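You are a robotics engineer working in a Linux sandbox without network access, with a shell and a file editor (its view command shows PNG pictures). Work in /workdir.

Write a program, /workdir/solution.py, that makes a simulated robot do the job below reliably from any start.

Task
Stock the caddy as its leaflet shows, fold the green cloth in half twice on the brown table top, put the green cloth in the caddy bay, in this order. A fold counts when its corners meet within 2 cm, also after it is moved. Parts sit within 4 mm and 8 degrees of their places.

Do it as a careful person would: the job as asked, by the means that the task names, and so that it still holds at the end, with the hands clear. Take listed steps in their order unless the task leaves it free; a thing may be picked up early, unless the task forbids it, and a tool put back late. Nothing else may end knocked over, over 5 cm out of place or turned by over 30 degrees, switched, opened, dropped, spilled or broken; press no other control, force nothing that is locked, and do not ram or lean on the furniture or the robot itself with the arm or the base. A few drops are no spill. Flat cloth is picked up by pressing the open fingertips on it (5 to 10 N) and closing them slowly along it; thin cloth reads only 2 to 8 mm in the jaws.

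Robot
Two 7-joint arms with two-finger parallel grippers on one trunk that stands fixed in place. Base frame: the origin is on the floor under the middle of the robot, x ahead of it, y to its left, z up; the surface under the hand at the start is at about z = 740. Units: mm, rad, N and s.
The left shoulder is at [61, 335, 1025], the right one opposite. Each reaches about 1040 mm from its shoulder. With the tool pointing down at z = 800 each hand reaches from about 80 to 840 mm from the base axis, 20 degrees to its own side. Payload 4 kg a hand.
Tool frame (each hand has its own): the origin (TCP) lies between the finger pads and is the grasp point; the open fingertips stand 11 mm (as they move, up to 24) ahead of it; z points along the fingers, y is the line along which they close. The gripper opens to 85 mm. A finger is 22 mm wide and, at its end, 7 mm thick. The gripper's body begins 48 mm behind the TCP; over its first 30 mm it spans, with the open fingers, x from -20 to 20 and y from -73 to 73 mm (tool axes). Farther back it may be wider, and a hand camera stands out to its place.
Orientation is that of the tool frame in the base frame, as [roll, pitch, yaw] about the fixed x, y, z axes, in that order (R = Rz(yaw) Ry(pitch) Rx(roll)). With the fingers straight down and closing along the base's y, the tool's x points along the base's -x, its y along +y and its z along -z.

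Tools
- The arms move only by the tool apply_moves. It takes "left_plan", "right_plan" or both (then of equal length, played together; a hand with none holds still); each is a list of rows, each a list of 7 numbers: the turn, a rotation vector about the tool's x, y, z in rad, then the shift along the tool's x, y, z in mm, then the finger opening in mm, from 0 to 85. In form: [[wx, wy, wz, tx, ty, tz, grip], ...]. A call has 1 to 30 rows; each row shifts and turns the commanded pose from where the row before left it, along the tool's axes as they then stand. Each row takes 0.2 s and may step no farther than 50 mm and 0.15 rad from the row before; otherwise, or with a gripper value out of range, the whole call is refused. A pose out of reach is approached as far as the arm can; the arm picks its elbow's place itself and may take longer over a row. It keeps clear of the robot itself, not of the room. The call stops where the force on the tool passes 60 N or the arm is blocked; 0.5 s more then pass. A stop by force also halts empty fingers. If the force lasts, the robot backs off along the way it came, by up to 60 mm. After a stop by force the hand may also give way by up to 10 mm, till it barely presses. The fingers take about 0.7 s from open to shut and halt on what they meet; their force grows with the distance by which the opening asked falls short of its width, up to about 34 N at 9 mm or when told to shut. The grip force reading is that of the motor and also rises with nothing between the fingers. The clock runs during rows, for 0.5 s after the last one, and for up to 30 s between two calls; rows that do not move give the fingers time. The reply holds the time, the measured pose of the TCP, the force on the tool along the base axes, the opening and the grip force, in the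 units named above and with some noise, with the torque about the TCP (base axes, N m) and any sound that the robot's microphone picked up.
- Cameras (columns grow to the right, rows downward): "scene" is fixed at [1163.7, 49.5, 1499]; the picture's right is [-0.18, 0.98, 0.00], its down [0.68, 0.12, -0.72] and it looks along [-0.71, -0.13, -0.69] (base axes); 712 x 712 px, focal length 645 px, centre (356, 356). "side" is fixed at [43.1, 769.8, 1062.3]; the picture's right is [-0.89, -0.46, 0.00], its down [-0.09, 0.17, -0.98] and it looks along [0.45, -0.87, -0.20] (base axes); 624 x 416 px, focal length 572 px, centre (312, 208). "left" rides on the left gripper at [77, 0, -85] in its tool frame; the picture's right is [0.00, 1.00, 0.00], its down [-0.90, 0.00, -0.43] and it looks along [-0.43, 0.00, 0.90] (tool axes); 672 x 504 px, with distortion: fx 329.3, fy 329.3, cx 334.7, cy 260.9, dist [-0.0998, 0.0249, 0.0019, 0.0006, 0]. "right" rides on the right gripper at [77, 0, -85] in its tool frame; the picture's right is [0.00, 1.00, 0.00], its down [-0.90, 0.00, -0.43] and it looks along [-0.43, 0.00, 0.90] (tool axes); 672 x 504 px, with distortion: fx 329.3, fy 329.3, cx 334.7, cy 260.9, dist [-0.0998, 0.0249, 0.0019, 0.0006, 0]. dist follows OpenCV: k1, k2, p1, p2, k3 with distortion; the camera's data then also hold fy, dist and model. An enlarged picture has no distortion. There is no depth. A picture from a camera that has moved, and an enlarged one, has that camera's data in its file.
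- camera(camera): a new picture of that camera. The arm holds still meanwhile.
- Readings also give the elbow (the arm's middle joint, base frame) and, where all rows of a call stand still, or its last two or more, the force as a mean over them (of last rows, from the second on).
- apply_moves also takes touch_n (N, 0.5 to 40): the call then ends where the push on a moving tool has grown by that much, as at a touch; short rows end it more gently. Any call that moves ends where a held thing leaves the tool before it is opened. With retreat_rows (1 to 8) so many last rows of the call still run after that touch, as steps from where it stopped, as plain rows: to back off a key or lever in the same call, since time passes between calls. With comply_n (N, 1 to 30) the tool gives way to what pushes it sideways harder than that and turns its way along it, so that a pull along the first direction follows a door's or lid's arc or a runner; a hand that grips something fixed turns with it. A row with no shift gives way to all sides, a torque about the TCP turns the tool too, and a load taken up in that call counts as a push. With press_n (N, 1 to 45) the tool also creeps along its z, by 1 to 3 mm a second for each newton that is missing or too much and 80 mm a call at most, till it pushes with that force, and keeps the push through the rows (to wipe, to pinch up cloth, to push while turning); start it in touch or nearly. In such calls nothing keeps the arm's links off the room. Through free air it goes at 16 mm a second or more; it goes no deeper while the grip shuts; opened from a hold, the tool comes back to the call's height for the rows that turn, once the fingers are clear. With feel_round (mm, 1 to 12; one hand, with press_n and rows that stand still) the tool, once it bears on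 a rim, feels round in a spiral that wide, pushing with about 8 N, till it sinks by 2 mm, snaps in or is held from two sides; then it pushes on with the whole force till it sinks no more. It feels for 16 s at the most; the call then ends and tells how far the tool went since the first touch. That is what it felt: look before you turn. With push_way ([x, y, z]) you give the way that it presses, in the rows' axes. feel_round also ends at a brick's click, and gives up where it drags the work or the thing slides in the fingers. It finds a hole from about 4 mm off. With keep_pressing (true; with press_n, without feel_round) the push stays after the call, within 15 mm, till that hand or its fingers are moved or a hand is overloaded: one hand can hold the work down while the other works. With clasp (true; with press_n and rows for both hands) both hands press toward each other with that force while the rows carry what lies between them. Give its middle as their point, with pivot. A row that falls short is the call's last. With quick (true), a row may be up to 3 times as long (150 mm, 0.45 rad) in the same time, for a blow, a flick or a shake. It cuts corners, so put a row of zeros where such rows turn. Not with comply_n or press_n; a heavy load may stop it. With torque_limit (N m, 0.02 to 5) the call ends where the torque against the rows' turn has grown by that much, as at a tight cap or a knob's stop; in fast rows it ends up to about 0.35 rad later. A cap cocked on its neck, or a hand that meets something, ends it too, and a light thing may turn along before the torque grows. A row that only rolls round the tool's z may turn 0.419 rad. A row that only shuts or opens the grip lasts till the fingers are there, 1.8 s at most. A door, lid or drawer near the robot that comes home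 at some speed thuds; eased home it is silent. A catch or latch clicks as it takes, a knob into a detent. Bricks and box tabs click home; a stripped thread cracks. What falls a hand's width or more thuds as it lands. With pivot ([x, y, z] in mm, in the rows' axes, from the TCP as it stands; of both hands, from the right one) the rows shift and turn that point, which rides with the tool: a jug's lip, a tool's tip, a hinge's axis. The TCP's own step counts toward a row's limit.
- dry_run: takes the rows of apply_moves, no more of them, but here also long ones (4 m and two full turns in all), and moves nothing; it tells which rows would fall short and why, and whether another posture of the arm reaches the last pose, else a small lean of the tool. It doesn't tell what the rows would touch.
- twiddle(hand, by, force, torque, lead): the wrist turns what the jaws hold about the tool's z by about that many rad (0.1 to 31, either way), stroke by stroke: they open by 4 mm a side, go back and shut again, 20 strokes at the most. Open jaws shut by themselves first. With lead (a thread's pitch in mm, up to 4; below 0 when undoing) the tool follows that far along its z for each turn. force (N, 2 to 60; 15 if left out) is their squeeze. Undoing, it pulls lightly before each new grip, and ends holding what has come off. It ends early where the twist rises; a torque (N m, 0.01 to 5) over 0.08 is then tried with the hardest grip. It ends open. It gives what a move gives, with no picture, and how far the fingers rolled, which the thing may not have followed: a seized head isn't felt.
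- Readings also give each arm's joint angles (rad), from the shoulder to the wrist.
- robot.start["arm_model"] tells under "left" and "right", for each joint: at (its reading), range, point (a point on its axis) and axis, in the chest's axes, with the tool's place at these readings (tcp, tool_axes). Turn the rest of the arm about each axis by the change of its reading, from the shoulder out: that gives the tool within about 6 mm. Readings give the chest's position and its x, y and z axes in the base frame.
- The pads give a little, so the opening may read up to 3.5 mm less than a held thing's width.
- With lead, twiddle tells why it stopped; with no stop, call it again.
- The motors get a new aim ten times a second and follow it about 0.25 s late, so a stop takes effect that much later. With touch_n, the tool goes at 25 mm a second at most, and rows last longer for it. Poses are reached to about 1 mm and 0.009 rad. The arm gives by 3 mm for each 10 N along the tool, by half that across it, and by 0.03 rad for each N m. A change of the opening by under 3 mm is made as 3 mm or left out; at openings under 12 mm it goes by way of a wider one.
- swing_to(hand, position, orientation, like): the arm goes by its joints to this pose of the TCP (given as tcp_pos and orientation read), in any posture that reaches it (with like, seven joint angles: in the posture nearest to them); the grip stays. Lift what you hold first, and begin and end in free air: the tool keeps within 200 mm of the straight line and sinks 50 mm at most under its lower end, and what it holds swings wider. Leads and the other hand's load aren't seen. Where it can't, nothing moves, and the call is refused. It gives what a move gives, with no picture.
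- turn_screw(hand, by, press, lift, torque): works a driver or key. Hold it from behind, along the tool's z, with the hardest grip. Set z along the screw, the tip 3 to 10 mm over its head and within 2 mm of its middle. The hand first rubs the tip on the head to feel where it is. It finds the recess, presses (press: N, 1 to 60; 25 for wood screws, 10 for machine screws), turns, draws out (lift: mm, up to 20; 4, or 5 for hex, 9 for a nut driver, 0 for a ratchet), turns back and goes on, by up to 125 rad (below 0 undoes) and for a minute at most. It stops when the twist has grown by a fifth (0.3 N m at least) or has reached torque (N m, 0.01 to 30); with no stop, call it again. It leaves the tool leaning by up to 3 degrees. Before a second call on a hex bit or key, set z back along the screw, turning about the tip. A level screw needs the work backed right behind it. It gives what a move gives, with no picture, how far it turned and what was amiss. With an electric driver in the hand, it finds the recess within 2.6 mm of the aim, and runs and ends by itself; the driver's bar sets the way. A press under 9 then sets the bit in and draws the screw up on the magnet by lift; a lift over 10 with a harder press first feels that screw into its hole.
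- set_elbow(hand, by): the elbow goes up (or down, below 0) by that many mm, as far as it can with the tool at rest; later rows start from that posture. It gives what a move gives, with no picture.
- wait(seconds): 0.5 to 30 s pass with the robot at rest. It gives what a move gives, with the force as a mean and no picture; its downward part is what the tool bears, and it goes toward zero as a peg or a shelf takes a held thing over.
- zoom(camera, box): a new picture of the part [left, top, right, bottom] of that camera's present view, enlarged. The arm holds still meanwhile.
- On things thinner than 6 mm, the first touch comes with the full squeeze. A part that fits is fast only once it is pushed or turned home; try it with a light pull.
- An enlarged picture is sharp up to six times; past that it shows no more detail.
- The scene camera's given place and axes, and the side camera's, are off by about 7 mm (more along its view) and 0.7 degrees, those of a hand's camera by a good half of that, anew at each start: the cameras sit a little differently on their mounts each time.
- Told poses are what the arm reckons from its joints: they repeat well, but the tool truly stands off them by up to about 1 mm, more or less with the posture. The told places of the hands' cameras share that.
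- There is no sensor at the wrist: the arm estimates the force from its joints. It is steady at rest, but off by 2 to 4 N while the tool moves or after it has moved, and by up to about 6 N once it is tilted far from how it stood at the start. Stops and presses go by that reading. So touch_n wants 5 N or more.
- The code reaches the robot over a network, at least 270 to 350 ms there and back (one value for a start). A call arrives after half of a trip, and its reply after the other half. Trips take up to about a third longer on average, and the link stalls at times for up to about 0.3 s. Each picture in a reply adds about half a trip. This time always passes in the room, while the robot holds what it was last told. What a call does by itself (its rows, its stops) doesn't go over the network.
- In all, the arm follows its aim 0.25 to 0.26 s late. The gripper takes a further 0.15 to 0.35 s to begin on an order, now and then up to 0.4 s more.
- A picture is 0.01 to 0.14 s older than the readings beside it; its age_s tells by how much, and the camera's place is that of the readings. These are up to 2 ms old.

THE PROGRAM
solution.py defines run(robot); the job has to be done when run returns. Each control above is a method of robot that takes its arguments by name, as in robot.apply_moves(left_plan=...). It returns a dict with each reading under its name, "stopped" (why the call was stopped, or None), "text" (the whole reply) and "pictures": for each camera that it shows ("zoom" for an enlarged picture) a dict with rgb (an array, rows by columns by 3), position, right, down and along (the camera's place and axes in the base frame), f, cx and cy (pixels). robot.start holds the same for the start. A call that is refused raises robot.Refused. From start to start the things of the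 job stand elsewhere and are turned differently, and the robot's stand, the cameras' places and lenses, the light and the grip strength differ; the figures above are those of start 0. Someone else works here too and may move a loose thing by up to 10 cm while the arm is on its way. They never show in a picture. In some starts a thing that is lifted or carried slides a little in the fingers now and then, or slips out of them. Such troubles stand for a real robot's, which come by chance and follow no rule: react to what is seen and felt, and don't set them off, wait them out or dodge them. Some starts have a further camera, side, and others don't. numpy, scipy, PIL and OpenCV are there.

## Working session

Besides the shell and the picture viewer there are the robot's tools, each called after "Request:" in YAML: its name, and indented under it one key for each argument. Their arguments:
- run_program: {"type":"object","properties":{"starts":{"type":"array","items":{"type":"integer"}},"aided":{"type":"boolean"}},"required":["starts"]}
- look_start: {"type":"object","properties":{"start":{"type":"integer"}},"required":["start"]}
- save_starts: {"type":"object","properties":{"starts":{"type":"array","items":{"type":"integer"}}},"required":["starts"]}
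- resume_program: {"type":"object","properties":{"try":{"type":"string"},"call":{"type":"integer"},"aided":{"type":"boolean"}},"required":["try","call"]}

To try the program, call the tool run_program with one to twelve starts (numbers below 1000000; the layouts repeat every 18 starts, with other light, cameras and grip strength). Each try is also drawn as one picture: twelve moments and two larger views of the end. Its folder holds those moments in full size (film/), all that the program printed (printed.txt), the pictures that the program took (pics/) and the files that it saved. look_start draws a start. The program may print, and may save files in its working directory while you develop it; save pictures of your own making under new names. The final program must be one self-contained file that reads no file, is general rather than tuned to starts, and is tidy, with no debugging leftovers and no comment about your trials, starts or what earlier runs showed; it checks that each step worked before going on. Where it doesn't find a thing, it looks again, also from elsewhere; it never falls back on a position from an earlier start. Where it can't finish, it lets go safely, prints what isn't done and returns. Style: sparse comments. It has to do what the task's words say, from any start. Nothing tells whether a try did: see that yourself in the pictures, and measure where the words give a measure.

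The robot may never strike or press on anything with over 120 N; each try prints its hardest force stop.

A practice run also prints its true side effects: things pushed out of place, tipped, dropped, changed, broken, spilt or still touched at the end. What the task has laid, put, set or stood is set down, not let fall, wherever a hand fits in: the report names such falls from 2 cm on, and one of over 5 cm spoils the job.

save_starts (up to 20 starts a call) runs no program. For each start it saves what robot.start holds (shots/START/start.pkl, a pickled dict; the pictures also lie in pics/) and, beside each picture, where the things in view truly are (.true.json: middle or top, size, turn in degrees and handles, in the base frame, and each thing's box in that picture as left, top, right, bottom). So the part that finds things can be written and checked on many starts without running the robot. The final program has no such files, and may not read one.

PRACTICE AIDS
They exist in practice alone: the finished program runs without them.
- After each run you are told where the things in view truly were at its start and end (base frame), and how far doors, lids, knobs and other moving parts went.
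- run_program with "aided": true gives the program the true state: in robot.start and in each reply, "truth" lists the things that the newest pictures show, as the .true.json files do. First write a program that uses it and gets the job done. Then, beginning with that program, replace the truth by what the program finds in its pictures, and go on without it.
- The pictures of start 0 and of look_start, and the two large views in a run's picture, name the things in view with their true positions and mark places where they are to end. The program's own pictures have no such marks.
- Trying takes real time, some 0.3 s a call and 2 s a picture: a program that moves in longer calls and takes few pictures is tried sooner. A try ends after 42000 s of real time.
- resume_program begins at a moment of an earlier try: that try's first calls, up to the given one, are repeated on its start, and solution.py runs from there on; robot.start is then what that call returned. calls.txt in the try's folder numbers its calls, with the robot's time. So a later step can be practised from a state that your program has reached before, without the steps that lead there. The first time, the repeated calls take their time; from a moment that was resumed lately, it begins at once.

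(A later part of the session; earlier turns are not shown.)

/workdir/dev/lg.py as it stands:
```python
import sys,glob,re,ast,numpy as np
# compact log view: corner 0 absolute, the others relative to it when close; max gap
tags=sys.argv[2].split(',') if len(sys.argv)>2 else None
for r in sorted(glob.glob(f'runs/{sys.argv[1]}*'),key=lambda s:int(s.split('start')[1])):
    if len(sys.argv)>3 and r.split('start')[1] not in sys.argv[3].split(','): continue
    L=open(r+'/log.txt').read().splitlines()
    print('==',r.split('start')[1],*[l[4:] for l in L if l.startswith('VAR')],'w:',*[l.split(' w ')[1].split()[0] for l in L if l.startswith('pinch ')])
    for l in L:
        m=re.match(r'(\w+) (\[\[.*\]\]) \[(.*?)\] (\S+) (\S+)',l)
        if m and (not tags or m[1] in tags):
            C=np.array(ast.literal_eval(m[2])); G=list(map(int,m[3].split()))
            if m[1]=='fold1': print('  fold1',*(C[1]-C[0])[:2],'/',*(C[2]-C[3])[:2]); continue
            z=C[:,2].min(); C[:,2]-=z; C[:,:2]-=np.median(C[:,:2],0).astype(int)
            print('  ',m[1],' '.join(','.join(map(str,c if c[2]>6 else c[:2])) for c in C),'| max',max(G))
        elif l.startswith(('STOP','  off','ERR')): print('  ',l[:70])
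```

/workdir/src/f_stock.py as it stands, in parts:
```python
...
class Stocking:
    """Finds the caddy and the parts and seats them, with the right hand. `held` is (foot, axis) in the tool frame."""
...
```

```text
truly, at the end (base frame, mm): blue caddy middle [610.0, -221.0, 773.0], turned -94.0 degrees; filler tub middle [486.0, -152.0, 767.0], turned -162.0 degrees; roller sleeve middle [482.0, -219.0, 800.0], turned 174.0 degrees; stain bottle middle [479.0, -275.0, 779.0], turned -46.0 degrees; green cloth middle [585.0, 215.0, 746.0], its own corners [[658.0, 293.0, 759.0], [654.0, 303.0, 748.0], [665.0, 299.0, 743.0], [665.0, 291.0, 742.0]], 28% lying open; brown table top top [730.0, 325.0, 740.0], turned -90.0 degrees; caddy bay top [645.0, -223.0, 746.0], turned -94.0 degrees; white mailer right front ear middle [455.0, 560.0, 741.0], turned to -0.0 degrees (shut 90.0, open 0.0); white mailer right inner wall middle [540.0, 487.0, 741.0], turned to 0.0 degrees (shut 90.0, open 0.0); white mailer right wall top middle [540.0, 519.0, 741.0], turned to 0.0 degrees (shut 90.0, open 0.0); white mailer right outer wall middle [540.0, 552.0, 741.0], turned to -0.0 degrees (shut 90.0, open 0.0); white mailer front wall middle [454.0, 670.0, 741.0], turned to 0.0 degrees (shut 90.0, open 0.0); white mailer middle [540.0, 670.0, 741.0], turned -90.0 degrees; white mailer back wall middle [626.0, 670.0, 741.0], turned to -0.0 degrees (shut 90.0, open 0.0); white mailer right lid wing middle [711.0, 572.0, 741.0], turned to 0.0 degrees (shut 90.0, open 0.0); white mailer left outer wall middle [540.0, 788.0, 741.0], turned to -0.0 degrees (shut 90.0, open 0.0)
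truly, parts that move: white mailer right inner wall turns from 90 (shut) to 0 (open) degrees: 0 at the start, 0 to 0 on the way, 0 at the end; white mailer right wall top turns from 90 (shut) to 0 (open) degrees: 0 at the start, 0 to 0 on the way, 0 at the end; white mailer right outer wall turns from 90 (shut) to 0 (open) degrees: -0 at the start, -0 to -0 on the way, -0 at the end; white mailer right front ear turns from 90 (shut) to 0 (open) degrees: -0 at the start, -0 to -0 on the way, -0 at the end; white mailer front wall turns from 90 (shut) to 0 (open) degrees: 0 at the start, 0 to 0 on the way, 0 at the end; white mailer right back ear turns from 90 (shut) to 0 (open) degrees: 0 at the start, 0 to 0 on the way, 0 at the end; white mailer back wall turns from 90 (shut) to 0 (open) degrees: -0 at the start, -0 to -0 on the way, -0 at the end; white mailer right lid wing turns from 90 (shut) to 0 (open) degrees: 0 at the start, 0 to 0 on the way, 0 at the end

start 43: the program ran to its end; ended at 236 s after 116 calls; force stops 0; side effects: none; picture: runs/013_start43/film.png
truly, at the start (base frame, mm): blue caddy middle [538.0, -224.0, 773.0], turned -89.0 degrees; filler tub middle [614.0, -35.0, 761.0], turned -85.0 degrees; roller sleeve middle [734.0, -25.0, 778.0], turned 23.0 degrees; stain bottle middle [514.0, -86.0, 773.0], turned -84.0 degrees; green cloth middle [544.0, 197.0, 741.0], its own corners [[389.0, 3.0, 741.0], [694.0, 13.0, 741.0], [690.0, 377.0, 741.0], [386.0, 368.0, 741.0]], 100% lying open; brown table top top [680.0, 325.0, 740.0], turned -90.0 degrees; caddy bay top [573.0, -223.0, 746.0], turned -89.0 degrees; leaflet middle [873.0, 107.0, 873.0], turned -91.0 degrees; white mailer right inner wall middle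 [490.0, 487.0, 741.0], turned to 0.0 degrees (shut 90.0, open 0.0)
truly, at the end (base frame, mm): blue caddy middle [538.0, -224.0, 773.0], turned -89.0 degrees; filler tub middle [410.0, -166.0, 767.0], turned -159.0 degrees; roller sleeve middle [410.0, -232.0, 800.0], turned 25.0 degrees; stain bottle middle [411.0, -289.0, 779.0], turned -81.0 degrees; green cloth middle [574.0, -230.0, 755.0], its own corners [[635.0, -306.0, 763.0], [665.0, -295.0, 748.0], [665.0, -294.0, 747.0], [611.0, -250.0, 747.0]], 25% lying open; brown table top top [680.0, 325.0, 740.0], turned -90.0 degrees; caddy bay top [573.0, -223.0, 746.0], turned -89.0 degrees; white mailer right front ear middle [405.0, 560.0, 741.0], turned to -0.0 degrees (shut 90.0, open 0.0); white mailer right inner wall middle [490.0, 487.0, 741.0], turned to 0.0 degrees (shut 90.0, open 0.0); white mailer right wall top middle [490.0, 519.0, 741.0], turned to 0.0 degrees (shut 90.0, open 0.0); white mailer right outer wall middle [490.0, 552.0, 741.0], turned to -0.0 degrees (shut 90.0, open 0.0); white mailer front wall middle [404.0, 670.0, 741.0], turned to 0.0 degrees (shut 90.0, open 0.0); white mailer right back ear middle [574.0, 560.0, 741.0], turned to 0.0 degrees (shut 90.0, open 0.0); white mailer middle [490.0, 670.0, 741.0], turned -90.0 degrees; white mailer back wall middle [576.0, 670.0, 741.0], turned to -0.0 degrees (shut 90.0, open 0.0); white mailer right lid wing middle [661.0, 572.0, 741.0], turned to 0.0 degrees (shut 90.0, open 0.0)
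truly, parts that move: white mailer right inner wall turns from 90 (shut) to 0 (open) degrees: 0 at the start, 0 to 0 on the way, 0 at the end; white mailer right front ear turns from 90 (shut) to 0 (open) degrees: -0 at the start, -0 to -0 on the way, -0 at the end; white mailer right wall top turns from 90 (shut) to 0 (open) degrees: 0 at the start, 0 to 0 on the way, 0 at the end; white mailer right outer wall turns from 90 (shut) to 0 (open) degrees: -0 at the start, -0 to -0 on the way, -0 at the end; white mailer front wall turns from 90 (shut) to 0 (open) degrees: 0 at the start, 0 to 0 on the way, 0 at the end; white mailer right back ear turns from 90 (shut) to 0 (open) degrees: 0 at the start, 0 to 0 on the way, 0 at the end; white mailer back wall turns from 90 (shut) to 0 (open) degrees: -0 at the start, -0 to -0 on the way, -0 at the end; white mailer right lid wing turns from 90 (shut) to 0 (open) degrees: 0 at the start, 0 to 0 on the way, 0 at the end

start 38: the program ran to its end; ended at 257 s after 115 calls; force stops 0; side effects: none; picture: runs/013_start38/film.png
truly, at the start (base frame, mm): blue caddy middle [559.0, -338.0, 773.0], turned 87.0 degrees; filler tub middle [486.0, -115.0, 761.0], turned -24.0 degrees; roller sleeve middle [725.0, -141.0, 778.0], turned 81.0 degrees; stain bottle middle [561.0, -146.0, 773.0], turned -150.0 degrees; green cloth middle [531.0, 128.0, 741.0], its own corners [[332.0, -22.0, 741.0], [630.0, -87.0, 741.0], [716.0, 267.0, 741.0], [418.0, 332.0, 741.0]], 100% lying open; brown table top top [680.0, 225.0, 740.0], turned -90.0 degrees; caddy bay top [524.0, -336.0, 746.0], turned 87.0 degrees
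truly, at the end (base frame, mm): blue caddy middle [559.0, -338.0, 773.0], turned 87.0 degrees; filler tub middle [683.0, -405.0, 767.0], turned 93.0 degrees; roller sleeve middle [686.0, -339.0, 800.0], turned 138.0 degrees; stain bottle middle [689.0, -283.0, 779.0], turned 102.0 degrees; green cloth middle [521.0, -336.0, 754.0], its own corners [[447.0, -247.0, 764.0], [443.0, -256.0, 760.0], [445.0, -258.0, 747.0], [450.0, -260.0, 747.0]], 26% lying open; brown table top top [680.0, 225.0, 740.0], turned -90.0 degrees; caddy bay top [524.0, -335.0, 746.0], turned 87.0 degrees; white mailer right front ear middle [405.0, 460.0, 741.0], turned to -0.0 degrees (shut 90.0, open 0.0); white mailer front wall middle [404.0, 570.0, 741.0], turned to 0.0 degrees (shut 90.0, open 0.0); white mailer right outer wall middle [490.0, 452.0, 741.0], turned to -0.0 degrees (shut 90.0, open 0.0); white mailer right wall top middle [490.0, 419.0, 741.0], turned to 0.0 degrees (shut 90.0, open 0.0); white mailer right inner wall middle [490.0, 387.0, 741.0], turned to 0.0 degrees (shut 90.0, open 0.0); white mailer right back ear middle [574.0, 460.0, 741.0], turned to 0.0 degrees (shut 90.0, open 0.0); white mailer back wall middle [576.0, 570.0, 741.0], turned to -0.0 degrees (shut 90.0, open 0.0); white mailer right lid wing middle [661.0, 472.0, 741.0], turned to 0.0 degrees (shut 90.0, open 0.0); leaflet middle [874.0, -209.0, 873.0], turned -86.0 degrees
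truly, parts that move: white mailer right front ear turns from 90 (shut) to 0 (open) degrees: -0 at the start, -0 to -0 on the way, -0 at the end; white mailer front wall turns from 90 (shut) to 0 (open) degrees: 0 at the start, 0 to 0 on the way, 0 at the end; white mailer right outer wall turns from 90 (shut) to 0 (open) degrees: -0 at the start, -0 to -0 on the way, -0 at the end; white mailer right wall top turns from 90 (shut) to 0 (open) degrees: 0 at the start, 0 to 0 on the way, 0 at the end; white mailer right inner wall turns from 90 (shut) to 0 (open) degrees: 0 at the start, 0 to 0 on the way, 0 at the end; white mailer right back ear turns from 90 (shut) to 0 (open) degrees: 0 at the start, 0 to 0 on the way, 0 at the end; white mailer left front ear turns from 90 (shut) to 0 (open) degrees: -0 at the start, -0 to -0 on the way, -0 at the end; white mailer back wall turns from 90 (shut) to 0 (open) degrees: -0 at the start, -0 to -0 on the way, -0 at the end

start 39: the program ran to its end; ended at 221 s after 116 calls; force stops 0; side effects: none; picture: runs/013_start39/film.png
truly, at the start (base frame, mm): blue caddy middle [586.0, -272.0, 773.0], turned 98.0 degrees; filler tub middle [480.0, -79.0, 761.0], turned -69.0 degrees; roller sleeve middle [788.0, -63.0, 778.0], turned -115.0 degrees; stain bottle middle [580.0, -102.0, 773.0], turned 115.0 degrees; green cloth middle [553.0, 152.0, 741.0], its own corners [[400.0, -44.0, 741.0], [705.0, -30.0, 741.0], [697.0, 334.0, 741.0], [393.0, 321.0, 741.0]], 100% lying open; brown table top top [730.0, 275.0, 740.0], turned -90.0 degrees; caddy bay top [551.0, -276.0, 746.0], turned 98.0 degrees; white mailer right inner wall middle [540.0, 437.0, 741.0], turned to 0.0 degrees (shut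 90.0, open 0.0); white mailer right wall top middle [540.0, 469.0, 741.0], turned to 0.0 degrees (shut 90.0, open 0.0); white mailer right outer wall middle [540.0, 502.0, 741.0], turned to -0.0 degrees (shut 90.0, open 0.0); white mailer right front ear middle [455.0, 510.0, 741.0], turned to -0.0 degrees (shut 90.0, open 0.0)
truly, at the end (base frame, mm): blue caddy middle [586.0, -272.0, 773.0], turned 98.0 degrees; filler tub middle [720.0, -314.0, 767.0], turned 43.0 degrees; roller sleeve middle [543.0, -285.0, 763.0], turned 139.0 degrees; stain bottle middle [580.0, -102.0, 773.0], turned 115.0 degrees; green cloth middle [553.0, 152.0, 741.0], its own corners [[400.0, -44.0, 741.0], [705.0, -30.0, 741.0], [697.0, 334.0, 741.0], [393.0, 321.0, 741.0]], 100% lying open; brown table top top [730.0, 275.0, 740.0], turned -90.0 degrees; caddy bay top [551.0, -276.0, 746.0], turned 98.0 degrees; white mailer right front ear middle [455.0, 510.0, 741.0], turned to -0.0 degrees (shut 90.0, open 0.0); white mailer front wall middle [454.0, 620.0, 741.0], turned to 0.0 degrees (shut 90.0, open 0.0); white mailer right wall top middle [540.0, 469.0, 741.0], turned to 0.0 degrees (shut 90.0, open 0.0); white mailer right outer wall middle [540.0, 502.0, 741.0], turned to -0.0 degrees (shut 90.0, open 0.0); white mailer right inner wall middle [540.0, 437.0, 741.0], turned to 0.0 degrees (shut 90.0, open 0.0); white mailer middle [540.0, 620.0, 741.0], turned -90.0 degrees; white mailer right back ear middle [624.0, 510.0, 741.0], turned to 0.0 degrees (shut 90.0, open 0.0); white mailer left front ear middle [455.0, 730.0, 741.0], turned to -0.0 degrees (shut 90.0, open 0.0); white mailer back wall middle [626.0, 620.0, 741.0], turned to -0.0 degrees (shut 90.0, open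 0.0)
truly, parts that move: white mailer right inner wall turns from 90 (shut) to 0 (open) degrees: 0 at the start, 0 to 0 on the way, 0 at the end; white mailer right wall top turns from 90 (shut) to 0 (open) degrees: 0 at the start, 0 to 0 on the way, 0 at the end; white mailer right outer wall turns from 90 (shut) to 0 (open) degrees: -0 at the start, -0 to -0 on the way, -0 at the end; white mailer right front ear turns from 90 (shut) to 0 (open) degrees: -0 at the start, -0 to -0 on the way, -0 at the end; white mailer front wall turns from 90 (shut) to 0 (open) degrees: 0 at the start, 0 to 0 on the way, 0 at the end; white mailer right back ear turns from 90 (shut) to 0 (open) degrees: 0 at the start, 0 to 0 on the way, 0 at the end; white mailer left front ear turns from 90 (shut) to 0 (open) degrees: -0 at the start, -0 to -0 on the way, -0 at the end; white mailer back wall turns from 90 (shut) to 0 (open) degrees: -0 at the start, -0 to -0 on the way, -0 at the end

start 45: the program ran to its end; ended at 378 s after 183 calls; force stops 0; side effects: none; picture: runs/013_start45/film.png
truly, at the start (base frame, mm): blue caddy middle [604.0, -321.0, 773.0], turned -92.0 degrees; filler tub middle [782.0, -122.0, 761.0], turned 38.0 degrees; roller sleeve middle [479.0, -118.0, 778.0], turned 3.0 degrees; stain bottle middle [594.0, -117.0, 773.0], turned 131.0 degrees; green cloth middle [594.0, 123.0, 741.0], its own corners [[485.0, -100.0, 741.0], [780.0, -24.0, 741.0], [697.0, 331.0, 741.0], [402.0, 255.0, 741.0]], 100% lying open; brown table top top [730.0, 225.0, 740.0], turned -90.0 degrees; caddy bay top [639.0, -322.0, 746.0], turned -92.0 degrees; white mailer right inner wall middle [540.0, 387.0, 741.0], turned to 0.0 degrees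 (shut 90.0, open 0.0); white mailer right wall top middle [540.0, 419.0, 741.0], turned to 0.0 degrees (shut 90.0, open 0.0); white mailer right outer wall middle [540.0, 452.0, 741.0], turned to -0.0 degrees (shut 90.0, open 0.0); white mailer right front ear middle [455.0, 460.0, 741.0], turned to -0.0 degrees (shut 90.0, open 0.0); white mailer right back ear middle [624.0, 460.0, 741.0], turned to 0.0 degrees (shut 90.0, open 0.0)
truly, at the end (base frame, mm): blue caddy middle [602.0, -325.0, 773.0], turned -92.0 degrees; filler tub middle [478.0, -259.0, 767.0], turned -9.0 degrees; roller sleeve middle [475.0, -325.0, 800.0], turned -37.0 degrees; stain bottle middle [471.0, -381.0, 779.0], turned -144.0 degrees; green cloth middle [641.0, -336.0, 753.0], its own corners [[713.0, -415.0, 762.0], [715.0, -406.0, 755.0], [728.0, -403.0, 750.0], [742.0, -391.0, 748.0]], 26% lying open; brown table top top [730.0, 225.0, 740.0], turned -90.0 degrees; caddy bay top [637.0, -327.0, 746.0], turned -92.0 degrees; white mailer right front ear middle [455.0, 460.0, 741.0], turned to -0.0 degrees (shut 90.0, open 0.0); white mailer front wall middle [454.0, 570.0, 741.0], turned to 0.0 degrees (shut 90.0, open 0.0); white mailer right outer wall middle [540.0, 452.0, 741.0], turned to -0.0 degrees (shut 90.0, open 0.0); white mailer right wall top middle [540.0, 419.0, 741.0], turned to 0.0 degrees (shut 90.0, open 0.0); white mailer middle [540.0, 570.0, 741.0], turned -90.0 degrees; white mailer right inner wall middle [540.0, 387.0, 741.0], turned to 0.0 degrees (shut 90.0, open 0.0); white mailer left front ear middle [455.0, 680.0, 741.0], turned to -0.0 degrees (shut 90.0, open 0.0); white mailer right back ear middle [624.0, 460.0, 741.0], turned to 0.0 degrees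 (shut 90.0, open 0.0); white mailer back wall middle [626.0, 570.0, 741.0], turned to -0.0 degrees (shut 90.0, open 0.0)
truly, parts that move: white mailer right inner wall turns from 90 (shut) to 0 (open) degrees: 0 at the start, 0 to 0 on the way, 0 at the end; white mailer right wall top turns from 90 (shut) to 0 (open) degrees: 0 at the start, 0 to 0 on the way, 0 at the end; white mailer right outer wall turns from 90 (shut) to 0 (open) degrees: -0 at the start, -0 to -0 on the way, -0 at the end; white mailer right front ear turns from 90 (shut) to 0 (open) degrees: -0 at the start, -0 to -0 on the way, -0 at the end; white mailer right back ear turns from 90 (shut) to 0 (open) degrees: 0 at the start, 0 to 0 on the way, 0 at the end; white mailer front wall turns from 90 (shut) to 0 (open) degrees: 0 at the start, 0 to 0 on the way, 0 at the end; white mailer left front ear turns from 90 (shut) to 0 (open) degrees: -0 at the start, -0 to -0 on the way, -0 at the end; white mailer back wall turns from 90 (shut) to 0 (open) degrees: -0 at the start, -0 to -0 on the way, -0 at the end

start 48: the program ran to its end; ended at 237 s after 115 calls; force stops 0; side effects: none; picture: runs/013_start48/film.png
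truly, at the start (base frame, mm): blue caddy middle [587.0, -319.0, 773.0], turned -94.0 degrees; filler tub middle [425.0, -130.0, 761.0], turned 13.0 degrees; roller sleeve middle [685.0, -116.0, 778.0], turned 152.0 degrees; stain bottle middle [605.0, -159.0, 773.0], turned -123.0 degrees; green cloth middle [539.0, 150.0, 741.0], its own corners [[426.0, -71.0, 741.0], [722.0, 0.0, 741.0], [646.0, 356.0, 741.0], [349.0, 286.0, 741.0]], 100% lying open; brown table top top [680.0, 225.0, 740.0], turned -90.0 degrees; caddy bay top [622.0, -321.0, 746.0], turned -94.0 degrees; white mailer right inner wall middle [490.0, 387.0, 741.0], turned to 0.0 degrees (shut 90.0, open 0.0); white mailer right wall top middle [490.0, 419.0, 741.0], turned to 0.0 degrees (shut 90.0, open 0.0)
truly, at the end (base frame, mm): blue caddy middle [587.0, -319.0, 773.0], turned -94.0 degrees; filler tub middle [464.0, -252.0, 767.0], turned -66.0 degrees; roller sleeve middle [459.0, -316.0, 800.0], turned 147.0 degrees; stain bottle middle [455.0, -371.0, 779.0], turned -53.0 degrees; green cloth middle [621.0, -332.0, 758.0], its own corners [[679.0, -401.0, 747.0], [684.0, -378.0, 747.0], [710.0, -359.0, 747.0], [704.0, -349.0, 747.0]], 20% lying open; brown table top top [680.0, 225.0, 740.0], turned -90.0 degrees; caddy bay top [622.0, -321.0, 746.0], turned -94.0 degrees; white mailer right front ear middle [405.0, 460.0, 741.0], turned to -0.0 degrees (shut 90.0, open 0.0); white mailer front wall middle [404.0, 570.0, 741.0], turned to 0.0 degrees (shut 90.0, open 0.0); white mailer right outer wall middle [490.0, 452.0, 741.0], turned to -0.0 degrees (shut 90.0, open 0.0); white mailer right wall top middle [490.0, 419.0, 741.0], turned to 0.0 degrees (shut 90.0, open 0.0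); white mailer middle [490.0, 570.0, 741.0], turned -90.0 degrees; white mailer right inner wall middle [490.0, 387.0, 741.0], turned to 0.0 degrees (shut 90.0, open 0.0); white mailer right back ear middle [574.0, 460.0, 741.0], turned to 0.0 degrees (shut 90.0, open 0.0); white mailer back wall middle [576.0, 570.0, 741.0], turned to -0.0 degrees (shut 90.0, open 0.0); leaflet middle [903.0, -122.0, 873.0], turned -94.0 degrees
truly, parts that move: white mailer right inner wall turns from 90 (shut) to 0 (open) degrees: 0 at the start, 0 to 0 on the way, 0 at the end; white mailer right wall top turns from 90 (shut) to 0 (open) degrees: 0 at the start, 0 to 0 on the way, 0 at the end; white mailer right front ear turns from 90 (shut) to 0 (open) degrees: -0 at the start, -0 to -0 on the way, -0 at the end; white mailer front wall turns from 90 (shut) to 0 (open) degrees: 0 at the start, 0 to 0 on the way, 0 at the end; white mailer right outer wall turns from 90 (shut) to 0 (open) degrees: -0 at the start, -0 to -0 on the way, -0 at the end; white mailer right back ear turns from 90 (shut) to 0 (open) degrees: 0 at the start, 0 to 0 on the way, 0 at the end; white mailer back wall turns from 90 (shut) to 0 (open) degrees: -0 at the start, -0 to -0 on the way, -0 at the end; white mailer right lid wing turns from 90 (shut) to 0 (open) degrees: 0 at the start, 0 to 0 on the way, 0 at the end

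start 40: the program ran to its end; ended at 185 s after 96 calls; force stops 0; side effects: none; picture: runs/013_start40/film.png
truly, at the start (base frame, mm): blue caddy middle [513.0, -364.0, 773.0], turned -91.0 degrees; filler tub middle [706.0, -125.0, 761.0], turned 80.0 degrees; roller sleeve middle [653.0, -205.0, 778.0], turned -27.0 degrees; stain bottle middle [496.0, -170.0, 773.0], turned 81.0 degrees; green cloth middle [586.0, 98.0, 741.0], its own corners [[415.0, -83.0, 741.0], [719.0, -98.0, 741.0], [746.0, 266.0, 741.0], [441.0, 281.0, 741.0]], 100% lying open; brown table top top [680.0, 175.0, 740.0], turned -90.0 degrees; caddy bay top [548.0, -364.0, 746.0], turned -91.0 degrees; white mailer right inner wall middle [490.0, 337.0, 741.0], turned to 0.0 degrees (shut 90.0, open 0.0); white mailer right wall top middle [490.0, 369.0, 741.0], turned to 0.0 degrees (shut 90.0, open 0.0); white mailer right outer wall middle [490.0, 402.0, 741.0], turned to -0.0 degrees (shut 90.0, open 0.0); white mailer right back ear middle [575.0, 410.0, 741.0], turned to 0.0 degrees (shut 90.0, open 0.0); leaflet middle [877.0, -108.0, 873.0], turned -96.0 degrees; white mailer right front ear middle [405.0, 410.0, 741.0], turned to -0.0 degrees (shut 90.0, open 0.0); white mailer right lid wing middle [661.0, 422.0, 741.0], turned to 0.0 degrees (shut 90.0, open 0.0)
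truly, at the end (base frame, mm): blue caddy middle [513.0, -364.0, 773.0], turned -91.0 degrees; filler tub middle [386.0, -302.0, 767.0], turned -131.0 degrees; roller sleeve middle [643.0, -181.0, 757.0], turned 178.0 degrees; stain bottle middle [496.0, -170.0, 773.0], turned 81.0 degrees; green cloth middle [586.0, 98.0, 741.0], its own corners [[415.0, -83.0, 741.0], [719.0, -98.0, 741.0], [746.0, 266.0, 741.0], [441.0, 281.0, 741.0]], 100% lying open; brown table top top [680.0, 175.0, 740.0], turned -90.0 degrees; caddy bay top [548.0, -364.0, 746.0], turned -91.0 degrees; leaflet middle [877.0, -108.0, 873.0], turned -96.0 degrees; white mailer front wall middle [404.0, 520.0, 741.0], turned to 0.0 degrees (shut 90.0, open 0.0); white mailer right front ear middle [405.0, 410.0, 741.0], turned to -0.0 degrees (shut 90.0, open 0.0); white mailer middle [490.0, 520.0, 741.0], turned -90.0 degrees; white mailer right outer wall middle [490.0, 402.0, 741.0], turned to -0.0 degrees (shut 90.0, open 0.0); white mailer left front ear middle [405.0, 630.0, 741.0], turned to -0.0 degrees (shut 90.0, open 0.0); white mailer right wall top middle [490.0, 369.0, 741.0], turned to 0.0 degrees (shut 90.0, open 0.0); white mailer right inner wall middle [490.0, 337.0, 741.0], turned to 0.0 degrees (shut 90.0, open 0.0); white mailer left outer wall middle [490.0, 638.0, 741.0], turned to -0.0 degrees (shut 90.0, open 0.0)
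truly, parts that move: white mailer right inner wall turns from 90 (shut) to 0 (open) degrees: 0 at the start, 0 to 0 on the way, 0 at the end; white mailer right wall top turns from 90 (shut) to 0 (open) degrees: 0 at the start, 0 to 0 on the way, 0 at the end; white mailer right outer wall turns from 90 (shut) to 0 (open) degrees: -0 at the start, -0 to -0 on the way, -0 at the end; white mailer right back ear turns from 90 (shut) to 0 (open) degrees: 0 at the start, 0 to 0 on the way, 0 at the end; white mailer right front ear turns from 90 (shut) to 0 (open) degrees: -0 at the start, -0 to -0 on the way, -0 at the end; white mailer right lid wing turns from 90 (shut) to 0 (open) degrees: 0 at the start, 0 to 0 on the way, 0 at the end; white mailer front wall turns from 90 (shut) to 0 (open) degrees: 0 at the start, 0 to 0 on the way, 0 at the end; white mailer left front ear turns from 90 (shut) to 0 (open) degrees: -0 at the start, -0 to -0 on the way, -0 at the end

start 51: the program ran to its end; ended at 240 s after 115 calls; force stops 0; side effects: none; picture: runs/013_start51/film.png
truly, at the start (base frame, mm): blue caddy middle [571.0, -253.0, 773.0], turned 90.0 degrees; filler tub middle [468.0, -81.0, 761.0], turned -104.0 degrees; roller sleeve middle [541.0, -69.0, 778.0], turned 39.0 degrees; stain bottle middle [703.0, -9.0, 774.0], turned -43.0 degrees; green cloth middle [593.0, 180.0, 741.0], its own corners [[430.0, -8.0, 741.0], [734.0, -10.0, 741.0], [745.0, 354.0, 741.0], [442.0, 357.0, 741.0]], 100% lying open; brown table top top [680.0, 275.0, 740.0], turned -90.0 degrees; caddy bay top [536.0, -253.0, 746.0], turned 90.0 degrees; white mailer right inner wall middle [490.0, 437.0, 741.0], turned to 0.0 degrees (shut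 90.0, open 0.0); white mailer right wall top middle [490.0, 469.0, 741.0], turned to 0.0 degrees (shut 90.0, open 0.0); white mailer right outer wall middle [490.0, 502.0, 741.0], turned to -0.0 degrees (shut 90.0, open 0.0); white mailer right back ear middle [574.0, 510.0, 741.0], turned to 0.0 degrees (shut 90.0, open 0.0); white mailer right front ear middle [405.0, 510.0, 741.0], turned to -0.0 degrees (shut 90.0, open 0.0)
truly, at the end (base frame, mm): blue caddy middle [571.0, -253.0, 773.0], turned 90.0 degrees; filler tub middle [699.0, -313.0, 767.0], turned 1.0 degrees; roller sleeve middle [698.0, -247.0, 800.0], turned 160.0 degrees; stain bottle middle [699.0, -191.0, 779.0], turned 63.0 degrees; green cloth middle [533.0, -253.0, 752.0], its own corners [[459.0, -164.0, 767.0], [453.0, -176.0, 766.0], [452.0, -182.0, 747.0], [455.0, -184.0, 747.0]], 26% lying open; brown table top top [680.0, 275.0, 740.0], turned -90.0 degrees; caddy bay top [536.0, -253.0, 746.0], turned 90.0 degrees; white mailer right front ear middle [405.0, 510.0, 741.0], turned to -0.0 degrees (shut 90.0, open 0.0); white mailer right wall top middle [490.0, 469.0, 741.0], turned to 0.0 degrees (shut 90.0, open 0.0); white mailer right outer wall middle [490.0, 502.0, 741.0], turned to -0.0 degrees (shut 90.0, open 0.0); white mailer right inner wall middle [490.0, 437.0, 741.0], turned to 0.0 degrees (shut 90.0, open 0.0); white mailer front wall middle [404.0, 620.0, 741.0], turned to 0.0 degrees (shut 90.0, open 0.0); white mailer middle [490.0, 620.0, 741.0], turned -90.0 degrees; white mailer right back ear middle [574.0, 510.0, 741.0], turned to 0.0 degrees (shut 90.0, open 0.0); white mailer back wall middle [576.0, 620.0, 741.0], turned to -0.0 degrees (shut 90.0, open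 0.0); white mailer right lid wing middle [661.0, 522.0, 741.0], turned to 0.0 degrees (shut 90.0, open 0.0)
truly, parts that move: white mailer right inner wall turns from 90 (shut) to 0 (open) degrees: 0 at the start, 0 to 0 on the way, 0 at the end; white mailer right wall top turns from 90 (shut) to 0 (open) degrees: 0 at the start, 0 to 0 on the way, 0 at the end; white mailer right outer wall turns from 90 (shut) to 0 (open) degrees: -0 at the start, -0 to -0 on the way, -0 at the end; white mailer right back ear turns from 90 (shut) to 0 (open) degrees: 0 at the start, 0 to 0 on the way, 0 at the end; white mailer right front ear turns from 90 (shut) to 0 (open) degrees: -0 at the start, -0 to -0 on the way, -0 at the end; white mailer front wall turns from 90 (shut) to 0 (open) degrees: 0 at the start, 0 to 0 on the way, 0 at the end; white mailer back wall turns from 90 (shut) to 0 (open) degrees: -0 at the start, -0 to -0 on the way, -0 at the end; white mailer right lid wing turns from 90 (shut) to 0 (open) degrees: 0 at the start, 0 to 0 on the way, 0 at the end

start 53: the program ran to its end; ended at 246 s after 114 calls; force stops 0; side effects: none; picture: runs/013_start53/film.png
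truly, at the start (base frame, mm): blue caddy middle [545.0, -367.0, 773.0], turned -89.0 degrees; filler tub middle [631.0, -197.0, 761.0], turned 122.0 degrees; roller sleeve middle [479.0, -162.0, 778.0], turned -133.0 degrees; stain bottle middle [405.0, -229.0, 773.0], turned -40.0 degrees; green cloth middle [557.0, 68.0, 741.0], its own corners [[380.0, -107.0, 741.0], [684.0, -132.0, 741.0], [722.0, 231.0, 741.0], [418.0, 255.0, 741.0]], 100% lying open; brown table top top [680.0, 175.0, 740.0], turned -90.0 degrees; caddy bay top [580.0, -367.0, 746.0], turned -89.0 degrees; white mailer right inner wall middle [490.0, 337.0, 741.0], turned to 0.0 degrees (shut 90.0, open 0.0)
truly, at the end (base frame, mm): blue caddy middle [545.0, -367.0, 773.0], turned -89.0 degrees; filler tub middle [417.0, -310.0, 767.0], turned 77.0 degrees; roller sleeve middle [418.0, -375.0, 800.0], turned -162.0 degrees; stain bottle middle [418.0, -432.0, 779.0], turned -62.0 degrees; green cloth middle [571.0, -376.0, 756.0], its own corners [[652.0, -442.0, 758.0], [660.0, -419.0, 753.0], [665.0, -421.0, 747.0], [588.0, -377.0, 747.0]], 22% lying open; brown table top top [680.0, 175.0, 740.0], turned -90.0 degrees; caddy bay top [580.0, -367.0, 746.0], turned -89.0 degrees; white mailer front wall middle [404.0, 520.0, 741.0], turned to 0.0 degrees (shut 90.0, open 0.0); white mailer right front ear middle [405.0, 410.0, 741.0], turned to -0.0 degrees (shut 90.0, open 0.0); white mailer middle [490.0, 520.0, 741.0], turned -90.0 degrees; white mailer right outer wall middle [490.0, 402.0, 741.0], turned to -0.0 degrees (shut 90.0, open 0.0); white mailer right wall top middle [490.0, 369.0, 741.0], turned to 0.0 degrees (shut 90.0, open 0.0); white mailer right inner wall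 middle [490.0, 337.0, 741.0], turned to 0.0 degrees (shut 90.0, open 0.0); white mailer back wall middle [576.0, 520.0, 741.0], turned to -0.0 degrees (shut 90.0, open 0.0); white mailer right back ear middle [575.0, 410.0, 741.0], turned to 0.0 degrees (shut 90.0, open 0.0); white mailer lid middle [660.0, 520.0, 741.0], turned to -0.0 degrees (shut 90.0, open 0.0)
truly, parts that move: white mailer right inner wall turns from 90 (shut) to 0 (open) degrees: 0 at the start, 0 to 0 on the way, 0 at the end; white mailer front wall turns from 90 (shut) to 0 (open) degrees: 0 at the start, 0 to 0 on the way, 0 at the end; white mailer right front ear turns from 90 (shut) to 0 (open) degrees: -0 at the start, -0 to -0 on the way, -0 at the end; white mailer right outer wall turns from 90 (shut) to 0 (open) degrees: -0 at the start, -0 to -0 on the way, -0 at the end; white mailer right wall top turns from 90 (shut) to 0 (open) degrees: 0 at the start, 0 to 0 on the way, 0 at the end; white mailer back wall turns from 90 (shut) to 0 (open) degrees: -0 at the start, -0 to -0 on the way, -0 at the end; white mailer right back ear turns from 90 (shut) to 0 (open) degrees: 0 at the start, 0 to 0 on the way, 0 at the end; white mailer lid turns from 90 (shut) to 0 (open) degrees: -0 at the start, -0 to -0 on the way, -0 at the end
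```

```bash
cd /workdir
python3 dev/lg.py 013 fold1,fold2,Apinch,Aup,Adone,Opinch,Ohang,Olaid,bay | grep -v STOP | cut -c1-110
```

```text
== 37 1 a1 o2 w: 2.4 2.8 4.4
  fold1 34 23 / 14 20
   fold2 -27,-27,11 4,9,12 10,10 -4,-9 | max 53
   ERR Mishap('the cloth is partly hidden') Traceback (most recent call l
== 38 2 a6 o4 w: 2.5 2.0 5.3 9.2 6.4
  fold1 2 10 / 1 9
   fold2 -1,-2,17 -2,4,9 2,2 1,-7 | max 18
   Apinch 0,-5,18 -4,7,8 1,5 0,-4 | max 19
   Aup 0,-2,14 -4,6,7 1,3 1,-5 | max 14
   Adone 1,-6,18 -5,6,8 0,3 0,-3 | max 19
   Opinch 9,-28,21 2,-11,27 -1,11 -6,15 | max 50
   Ohang 3,-32,19 -1,-15,27 1,14 -6,19 | max 55
   Olaid 25,7,34 4,1,35 -4,-2 -8,-6 | max 49
   bay 1,10,17 -3,1,13 -1,-1 4,-3 | max 22
== 39 3 a1 o1 w:
   ERR Failed('the roller sleeve could not be seated') Traceback (most re
== 40 4 a4 o1 w:
   ERR Failed('the roller sleeve could not be seated') Traceback (most re
== 41 5 a4 o2 w: 3.2 2.8 7.1
  fold1 1 9 / 0 8
   fold2 -3,-3,17 -7,7 4,3 4,-5 | max 18
   ERR Mishap('the cloth is partly hidden') Traceback (most recent call l
== 43 7 a5 o3 w: 2.2 2.2 6.1 5.8 7.2
  fold1 1 10 / -1 9
   fold2 -2,-3,15 -4,3,7 3,4 4,-5 | max 16
   Apinch -2,-2,15 -4,2 2,3 4,-6 | max 17
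   Aup -1,-3,15 -5,3 2,4 3,-5 | max 16
   Adone -1,-2,14 -5,3 2,4 3,-4 | max 15
   Opinch -5,-20,24 -1,11,19 1,6 11,-6 | max 35
   Ohang -2,-18,28 -1,14,17 2,10 14,-9 | max 37
   Olaid -12,-1,29 14,-3,10 12,1 -29,37 | max 60
   bay -15,-12,16 15,-1 15,0 -39,44 | max 70
== 45 9 a2 o4 w: 2.9 3.2 7.2 7.2 8.3
  fold1 2 10 / -1 8
   fold2 -1,-2,15 -2,2,8 2,6 3,-2 | max 16
   Apinch 7,-23,18 -1,-3,8 1,7 -2,4 | max 35
   Aup 10,-22,11 0,-6 1,7 -5,21 | max 47
   Adone 9,-25,16 0,-6,7 1,6 -5,21 | max 51
   Opinch 12,-19,24 1,-4,19 -1,4,27 -24,25 | max 62
   Ohang 14,-17,20 2,-7,32 -1,6,41 -29,28 | max 65
   Olaid -22,-12,30 -4,-2,30 4,1,38 28,33 | max 74
   bay -8,-11,14 -6,-2,7 7,1 21,13 | max 40
== 48 12 a3 o2 w: 2.3 2.3 5.9 4.0 11.2
  fold1 2 9 / 1 8
   fold2 -1,-6,19 -2,3,8 3,6 2,-2 | max 22
   Apinch 6,-15,18 -5,3,8 0,6 0,-2 | max 28
   Aup 8,-18,19 -4,1,8 0,7 0,-1 | max 32
   Adone 8,-18,19 -3,0,8 0,8 0,0 | max 33
   Opinch 11,-18,16 1,-1,9 -4,9 0,1 | max 34
   Ohang 8,-10,20 1,-3,13 0,3 -19,5 | max 37
   Olaid -17,-27 -10,-9 17,9 11,21 | max 56
   bay -15,-33 -10,-10 16,9 10,19 | max 58
== 49 13 a3 o1 w: 2.4 2.8 6.8 3.6 6.8
  fold1 2 10 / 0 9
   fold2 -1,-9,16 -4,4,8 1,5 2,-4 | max 21
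   Apinch 3,-5,14 -3,2,8 0,7 1,-2 | max 18
   Aup 3,-7,15 -3,-1,9 0,7 0,1 | max 20
   Adone 3,-9,16 -3,-1,8 0,8 0,1 | max 23
   Opinch 2,0,47 -14,3,30 -1,0 13,-1 | max 48
   Ohang 2,5,54 -12,8,43 -1,-5,17 9,-9 | max 56
   Olaid 2,-6,45 5,7,32 -8,-6,8 -1,6 | max 47
   bay 13,-10 9,1 -15,-2 -8,15 | max 33
== 50 14 a2 o3 w: 2.4 2.0 9.2 4.4 4.0
  fold1 8 11 / 0 10
   fold2 60,-151 -5,2,9 0,9 0,-2 | max 171
   Apinch 67,-125,14 1,-2,8 0,13 0,3 | max 154
   Aup 78,-114,52 1,-3,8 -2,14 -1,4 | max 159
   Adone 79,-140 1,-3,10 -1,14 0,4 | max 174
   Opinch 70,-56 -22,0,36 -6,12 7,0,8 | max 114
   Ohang -19,-12,111 -9,-3,174 9,3,139 90,24 | max 202
   Olaid -17,-30 -8,4,44 21,-4 8,282 | max 313
   bay -28,-21 3,-3,17 23,2 -3,291 | max 313
== 51 15 a5 o4 w: 2.8 2.8 6.8 4.0 6.8
  fold1 1 9 / 0 8
   fold2 1,-12,24 -2,4,8 0,5 1,-3 | max 29
   Apinch 6,-9,13 -3,4,7 0,5 0,-3 | max 19
   Aup 8,-13,13 -3,3,7 0,5 0,-3 | max 23
   Adone 9,-12,12 -3,2,7 0,6 0,-2 | max 23
   Opinch 15,-23,24 4,-11,26 -3,11,8 -8,15 | max 50
   Ohang 13,-20,24 2,-11,27 -2,11 -9,16 | max 49
   Olaid 18,15,38 6,3,38 -5,-3 -8,-8 | max 51
   bay 5,15,20 -1,3,19 -2,-3 1,-5 | max 29
== 53 17 a6 o3 w: 2.4 2.0 4.8 7.2 3.6
  fold1 1 10 / -1 8
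   fold2 -1,-9,16 -5,5,9 2,5 3,-4 | max 21
   Apinch 4,-17,14 -5,1,8 0,9 1,0 | max 29
   Aup 6,-14 -5,0,7 -1,10 1,1 | max 25
   Adone 9,-17,14 -5,-1,8 -1,10 1,2 | max 32
   Opinch -13,-7,45 -20,-1,30 14,1 13,5 | max 53
   Ohang -35,-3,99 -24,11,65 25,3,49 46,-35 | max 132
   Olaid -6,-2,59 6,2,35 13,-15 -59,30 | max 86
   bay -3,-22,9 4,0 10,-1 -67,43 | max 92
```

```bash
cd /workdir; for s in 39 40 45; do echo == $s; grep -v "spot\|unmoved" runs/013_start$s/log.txt | grep -n "MISHAP\|STOP\|SHORT\|ERR\|down\|felt\|grip\|in hand\|sits" | cut -c1-170 | head -32; done
```

```text
== 39
5:grip filler tub 48.0 20.9 lean [-0. -0.  0.] yaw 3.67
7:  in hand [-0.2 -0.  -0.2] [-0.4  0.3 -0. ] 1.03 48.0
10:  down False [-0.5  0.3 -0.3] [-0.6  0.1 -3.2]
11:   sits 1.00 [-0.6  0.8  0.8] filler pic 7 err [-1.1  0.9  0.8] tilt 0 t 50.4
14:grip roller sleeve 34.4 21.2 lean [-0.3  0.   0. ] yaw 3.14
16:  in hand [ 0.8 -0.  -0.2] [-0.1  0.5 -0. ] 1.0 34.4
19:  in hand [ 1.7  0.  -0.3] [-0.1  1.  -0. ] 0.97 34.4
22:  in hand [ 0.9 -0.  -0.2] [-0.1  0.6 -0. ] 0.89 34.4
25:  in hand [ 3.5  0.  -0.2] [-0.4  2.9 -0.1] 0.95 33.2
28:STOP stopped in row 18 (right hand): the held thing left the tool; the commanded pose is now the measured one
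29:MISHAP a move was stopped: stopped in row 18 (right hand): the held thing left the tool; the commanded pose is now the measured one
31:MISHAP the roller sleeve is not where it was
33:MISHAP the roller sleeve is not where it was
35:MISHAP the roller sleeve is not where it was
37:MISHAP the roller sleeve is not where it was
38:ERR Failed('the roller sleeve could not be seated') Traceback (most recent call last):
== 40
5:grip filler tub 48.3 30.7 lean [ 0. -0.  0.] yaw 6.02
7:  in hand [-0.   0.  -0.2] [ 0.2 -0.2 -0. ] 1.03 48.3
10:  down False [0.4 0.1 0.9] [-3.  -1.2 -0.8]
11:   sits 1.00 [0.6 0.1 0.3] filler pic 10 err [0.7 0.5 0.3] tilt 0 t 69.7
14:grip roller sleeve 34.7 31.2 lean [-0.1  0.  -0. ] yaw 6.02
16:STOP stopped in row 12 (right hand): the held thing left the tool; the commanded pose is now the measured one
17:MISHAP a move was stopped: stopped in row 12 (right hand): the held thing left the tool; the commanded pose is now the measured one
19:MISHAP the roller sleeve is not where it was
21:MISHAP the roller sleeve is not where it was
23:MISHAP the roller sleeve is not where it was
25:MISHAP the roller sleeve is not where it was
26:ERR Failed('the roller sleeve could not be seated') Traceback (most recent call last):
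== 45
5:grip filler tub 48.8 19.3 lean [-0.3  0.   0. ] yaw 3.14
7:  in hand [ 0.2 -0.  -0. ] [-0.1  0.1 -0. ] 1.0 48.8
10:  down False [0.1 1.  0.6] [ 0.4 -1.  -0.5]
11:   sits 1.00 [0.8 0.9 0.3] filler pic 7 err [-0.7 -0.8  0.3] tilt 0 t 46.9
14:grip roller sleeve 34.4 19.4 lean [-0. -0.  0.] yaw 3.67
16:  in hand [ 0.2 -0.  -0.4] [-0.1  0.  -0. ] 1.0 34.4
19:  down False [0.1 0.8 0.7] [ 0.2 -1.2  1.2]
20:   sits 0.98 [ 0.   0.2 -0.2] roller pic 12 err [-0.3 -1.2 -0.2] tilt 0 t 68.3
23:grip stain bottle 28.5 20.2 lean [-0. -0.  0.] yaw 3.4
25:  in hand [ 7.1  0.  13. ] [-0.2 -5.9 -0.3] 0.59 28.5
28:  in hand [ 0.4 -0.  -0.4] [-0.  -0.2 -0. ] 0.53 28.5
31:  down False [ 0.  -0.2  1.7] [0.6 0.1 4.4]
32:   sits 0.32 [  0.6  -3.8 -12.4] stain  pic 18 err [  1.5 -18.2 -18.4] tilt 35 t 92.6
35:grip stain bottle 29.6 19.8 lean [0. 0. 0.] yaw 1.57
37:  in hand [18.8  0.  10.4] [ -9.5 -20.7  -4.6] 0.62 29.6
40:  in hand [ 13.7  -0.  -10.8] [-6.  15.8 -2.4] 0.75 29.6
43:  in hand [ 0.2  0.  -0.2] [ 0.1 -0.2 -0. ] 0.79 29.6
46:STOP stopped in row 5 (right hand): the force on the tool changed by as much as was asked; the commanded pose now lies on the row's line, as far along as the tool got
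47:  down True [ 1.2 -0.2 13.8] [-0.2  0.6  0.1]
48:STOP stopped in row 3 (right hand): it sank and bears again, or is held from two sides; the commanded pose is now the measured one
49:  felt [ 0.  -3.5 -4.5]
50:   sits 1.00 [-5.1  2.2 -1.1] stain  pic 34 err [-2.   1.2 -1.1] tilt 0 t 169.2
53:grip stain bottle 28.8 19.8 lean [-0. -0.  0.] yaw 4.45
55:  in hand [ 0.9 -0.  13. ] [-0.2 -5.9 -0.3] 0.89 28.8
58:  in hand [-0.5  0.   0.5] [ 0.   0.2 -0. ] 0.89 28.8
61:STOP stopped in row 4 (right hand): the force on the tool changed by as much as was asked; the commanded pose now lies on the row's line, as far along as the tool got
62:  down True [ 0.5  0.7 17.3] [ 1.2 -0.7  1.5]
63:  felt [ 1.1 -0.7 15.9]
64:  in hand [7.2 0.1 8.6] [-0.5 -6.2 -0.4] 0.74 28.8
67:  in hand [ 0.5  0.  -0.3] [-0.2 -0.4  0. ] 0.65 28.8
70:STOP stopped in row 6 (right hand): the force on the tool changed by as much as was asked; the commanded pose now lies on the row's line, as far along as the tool got
71:  down True [-0.4  0.3  5.9] [ 0.6 -0.4  1. ]
```

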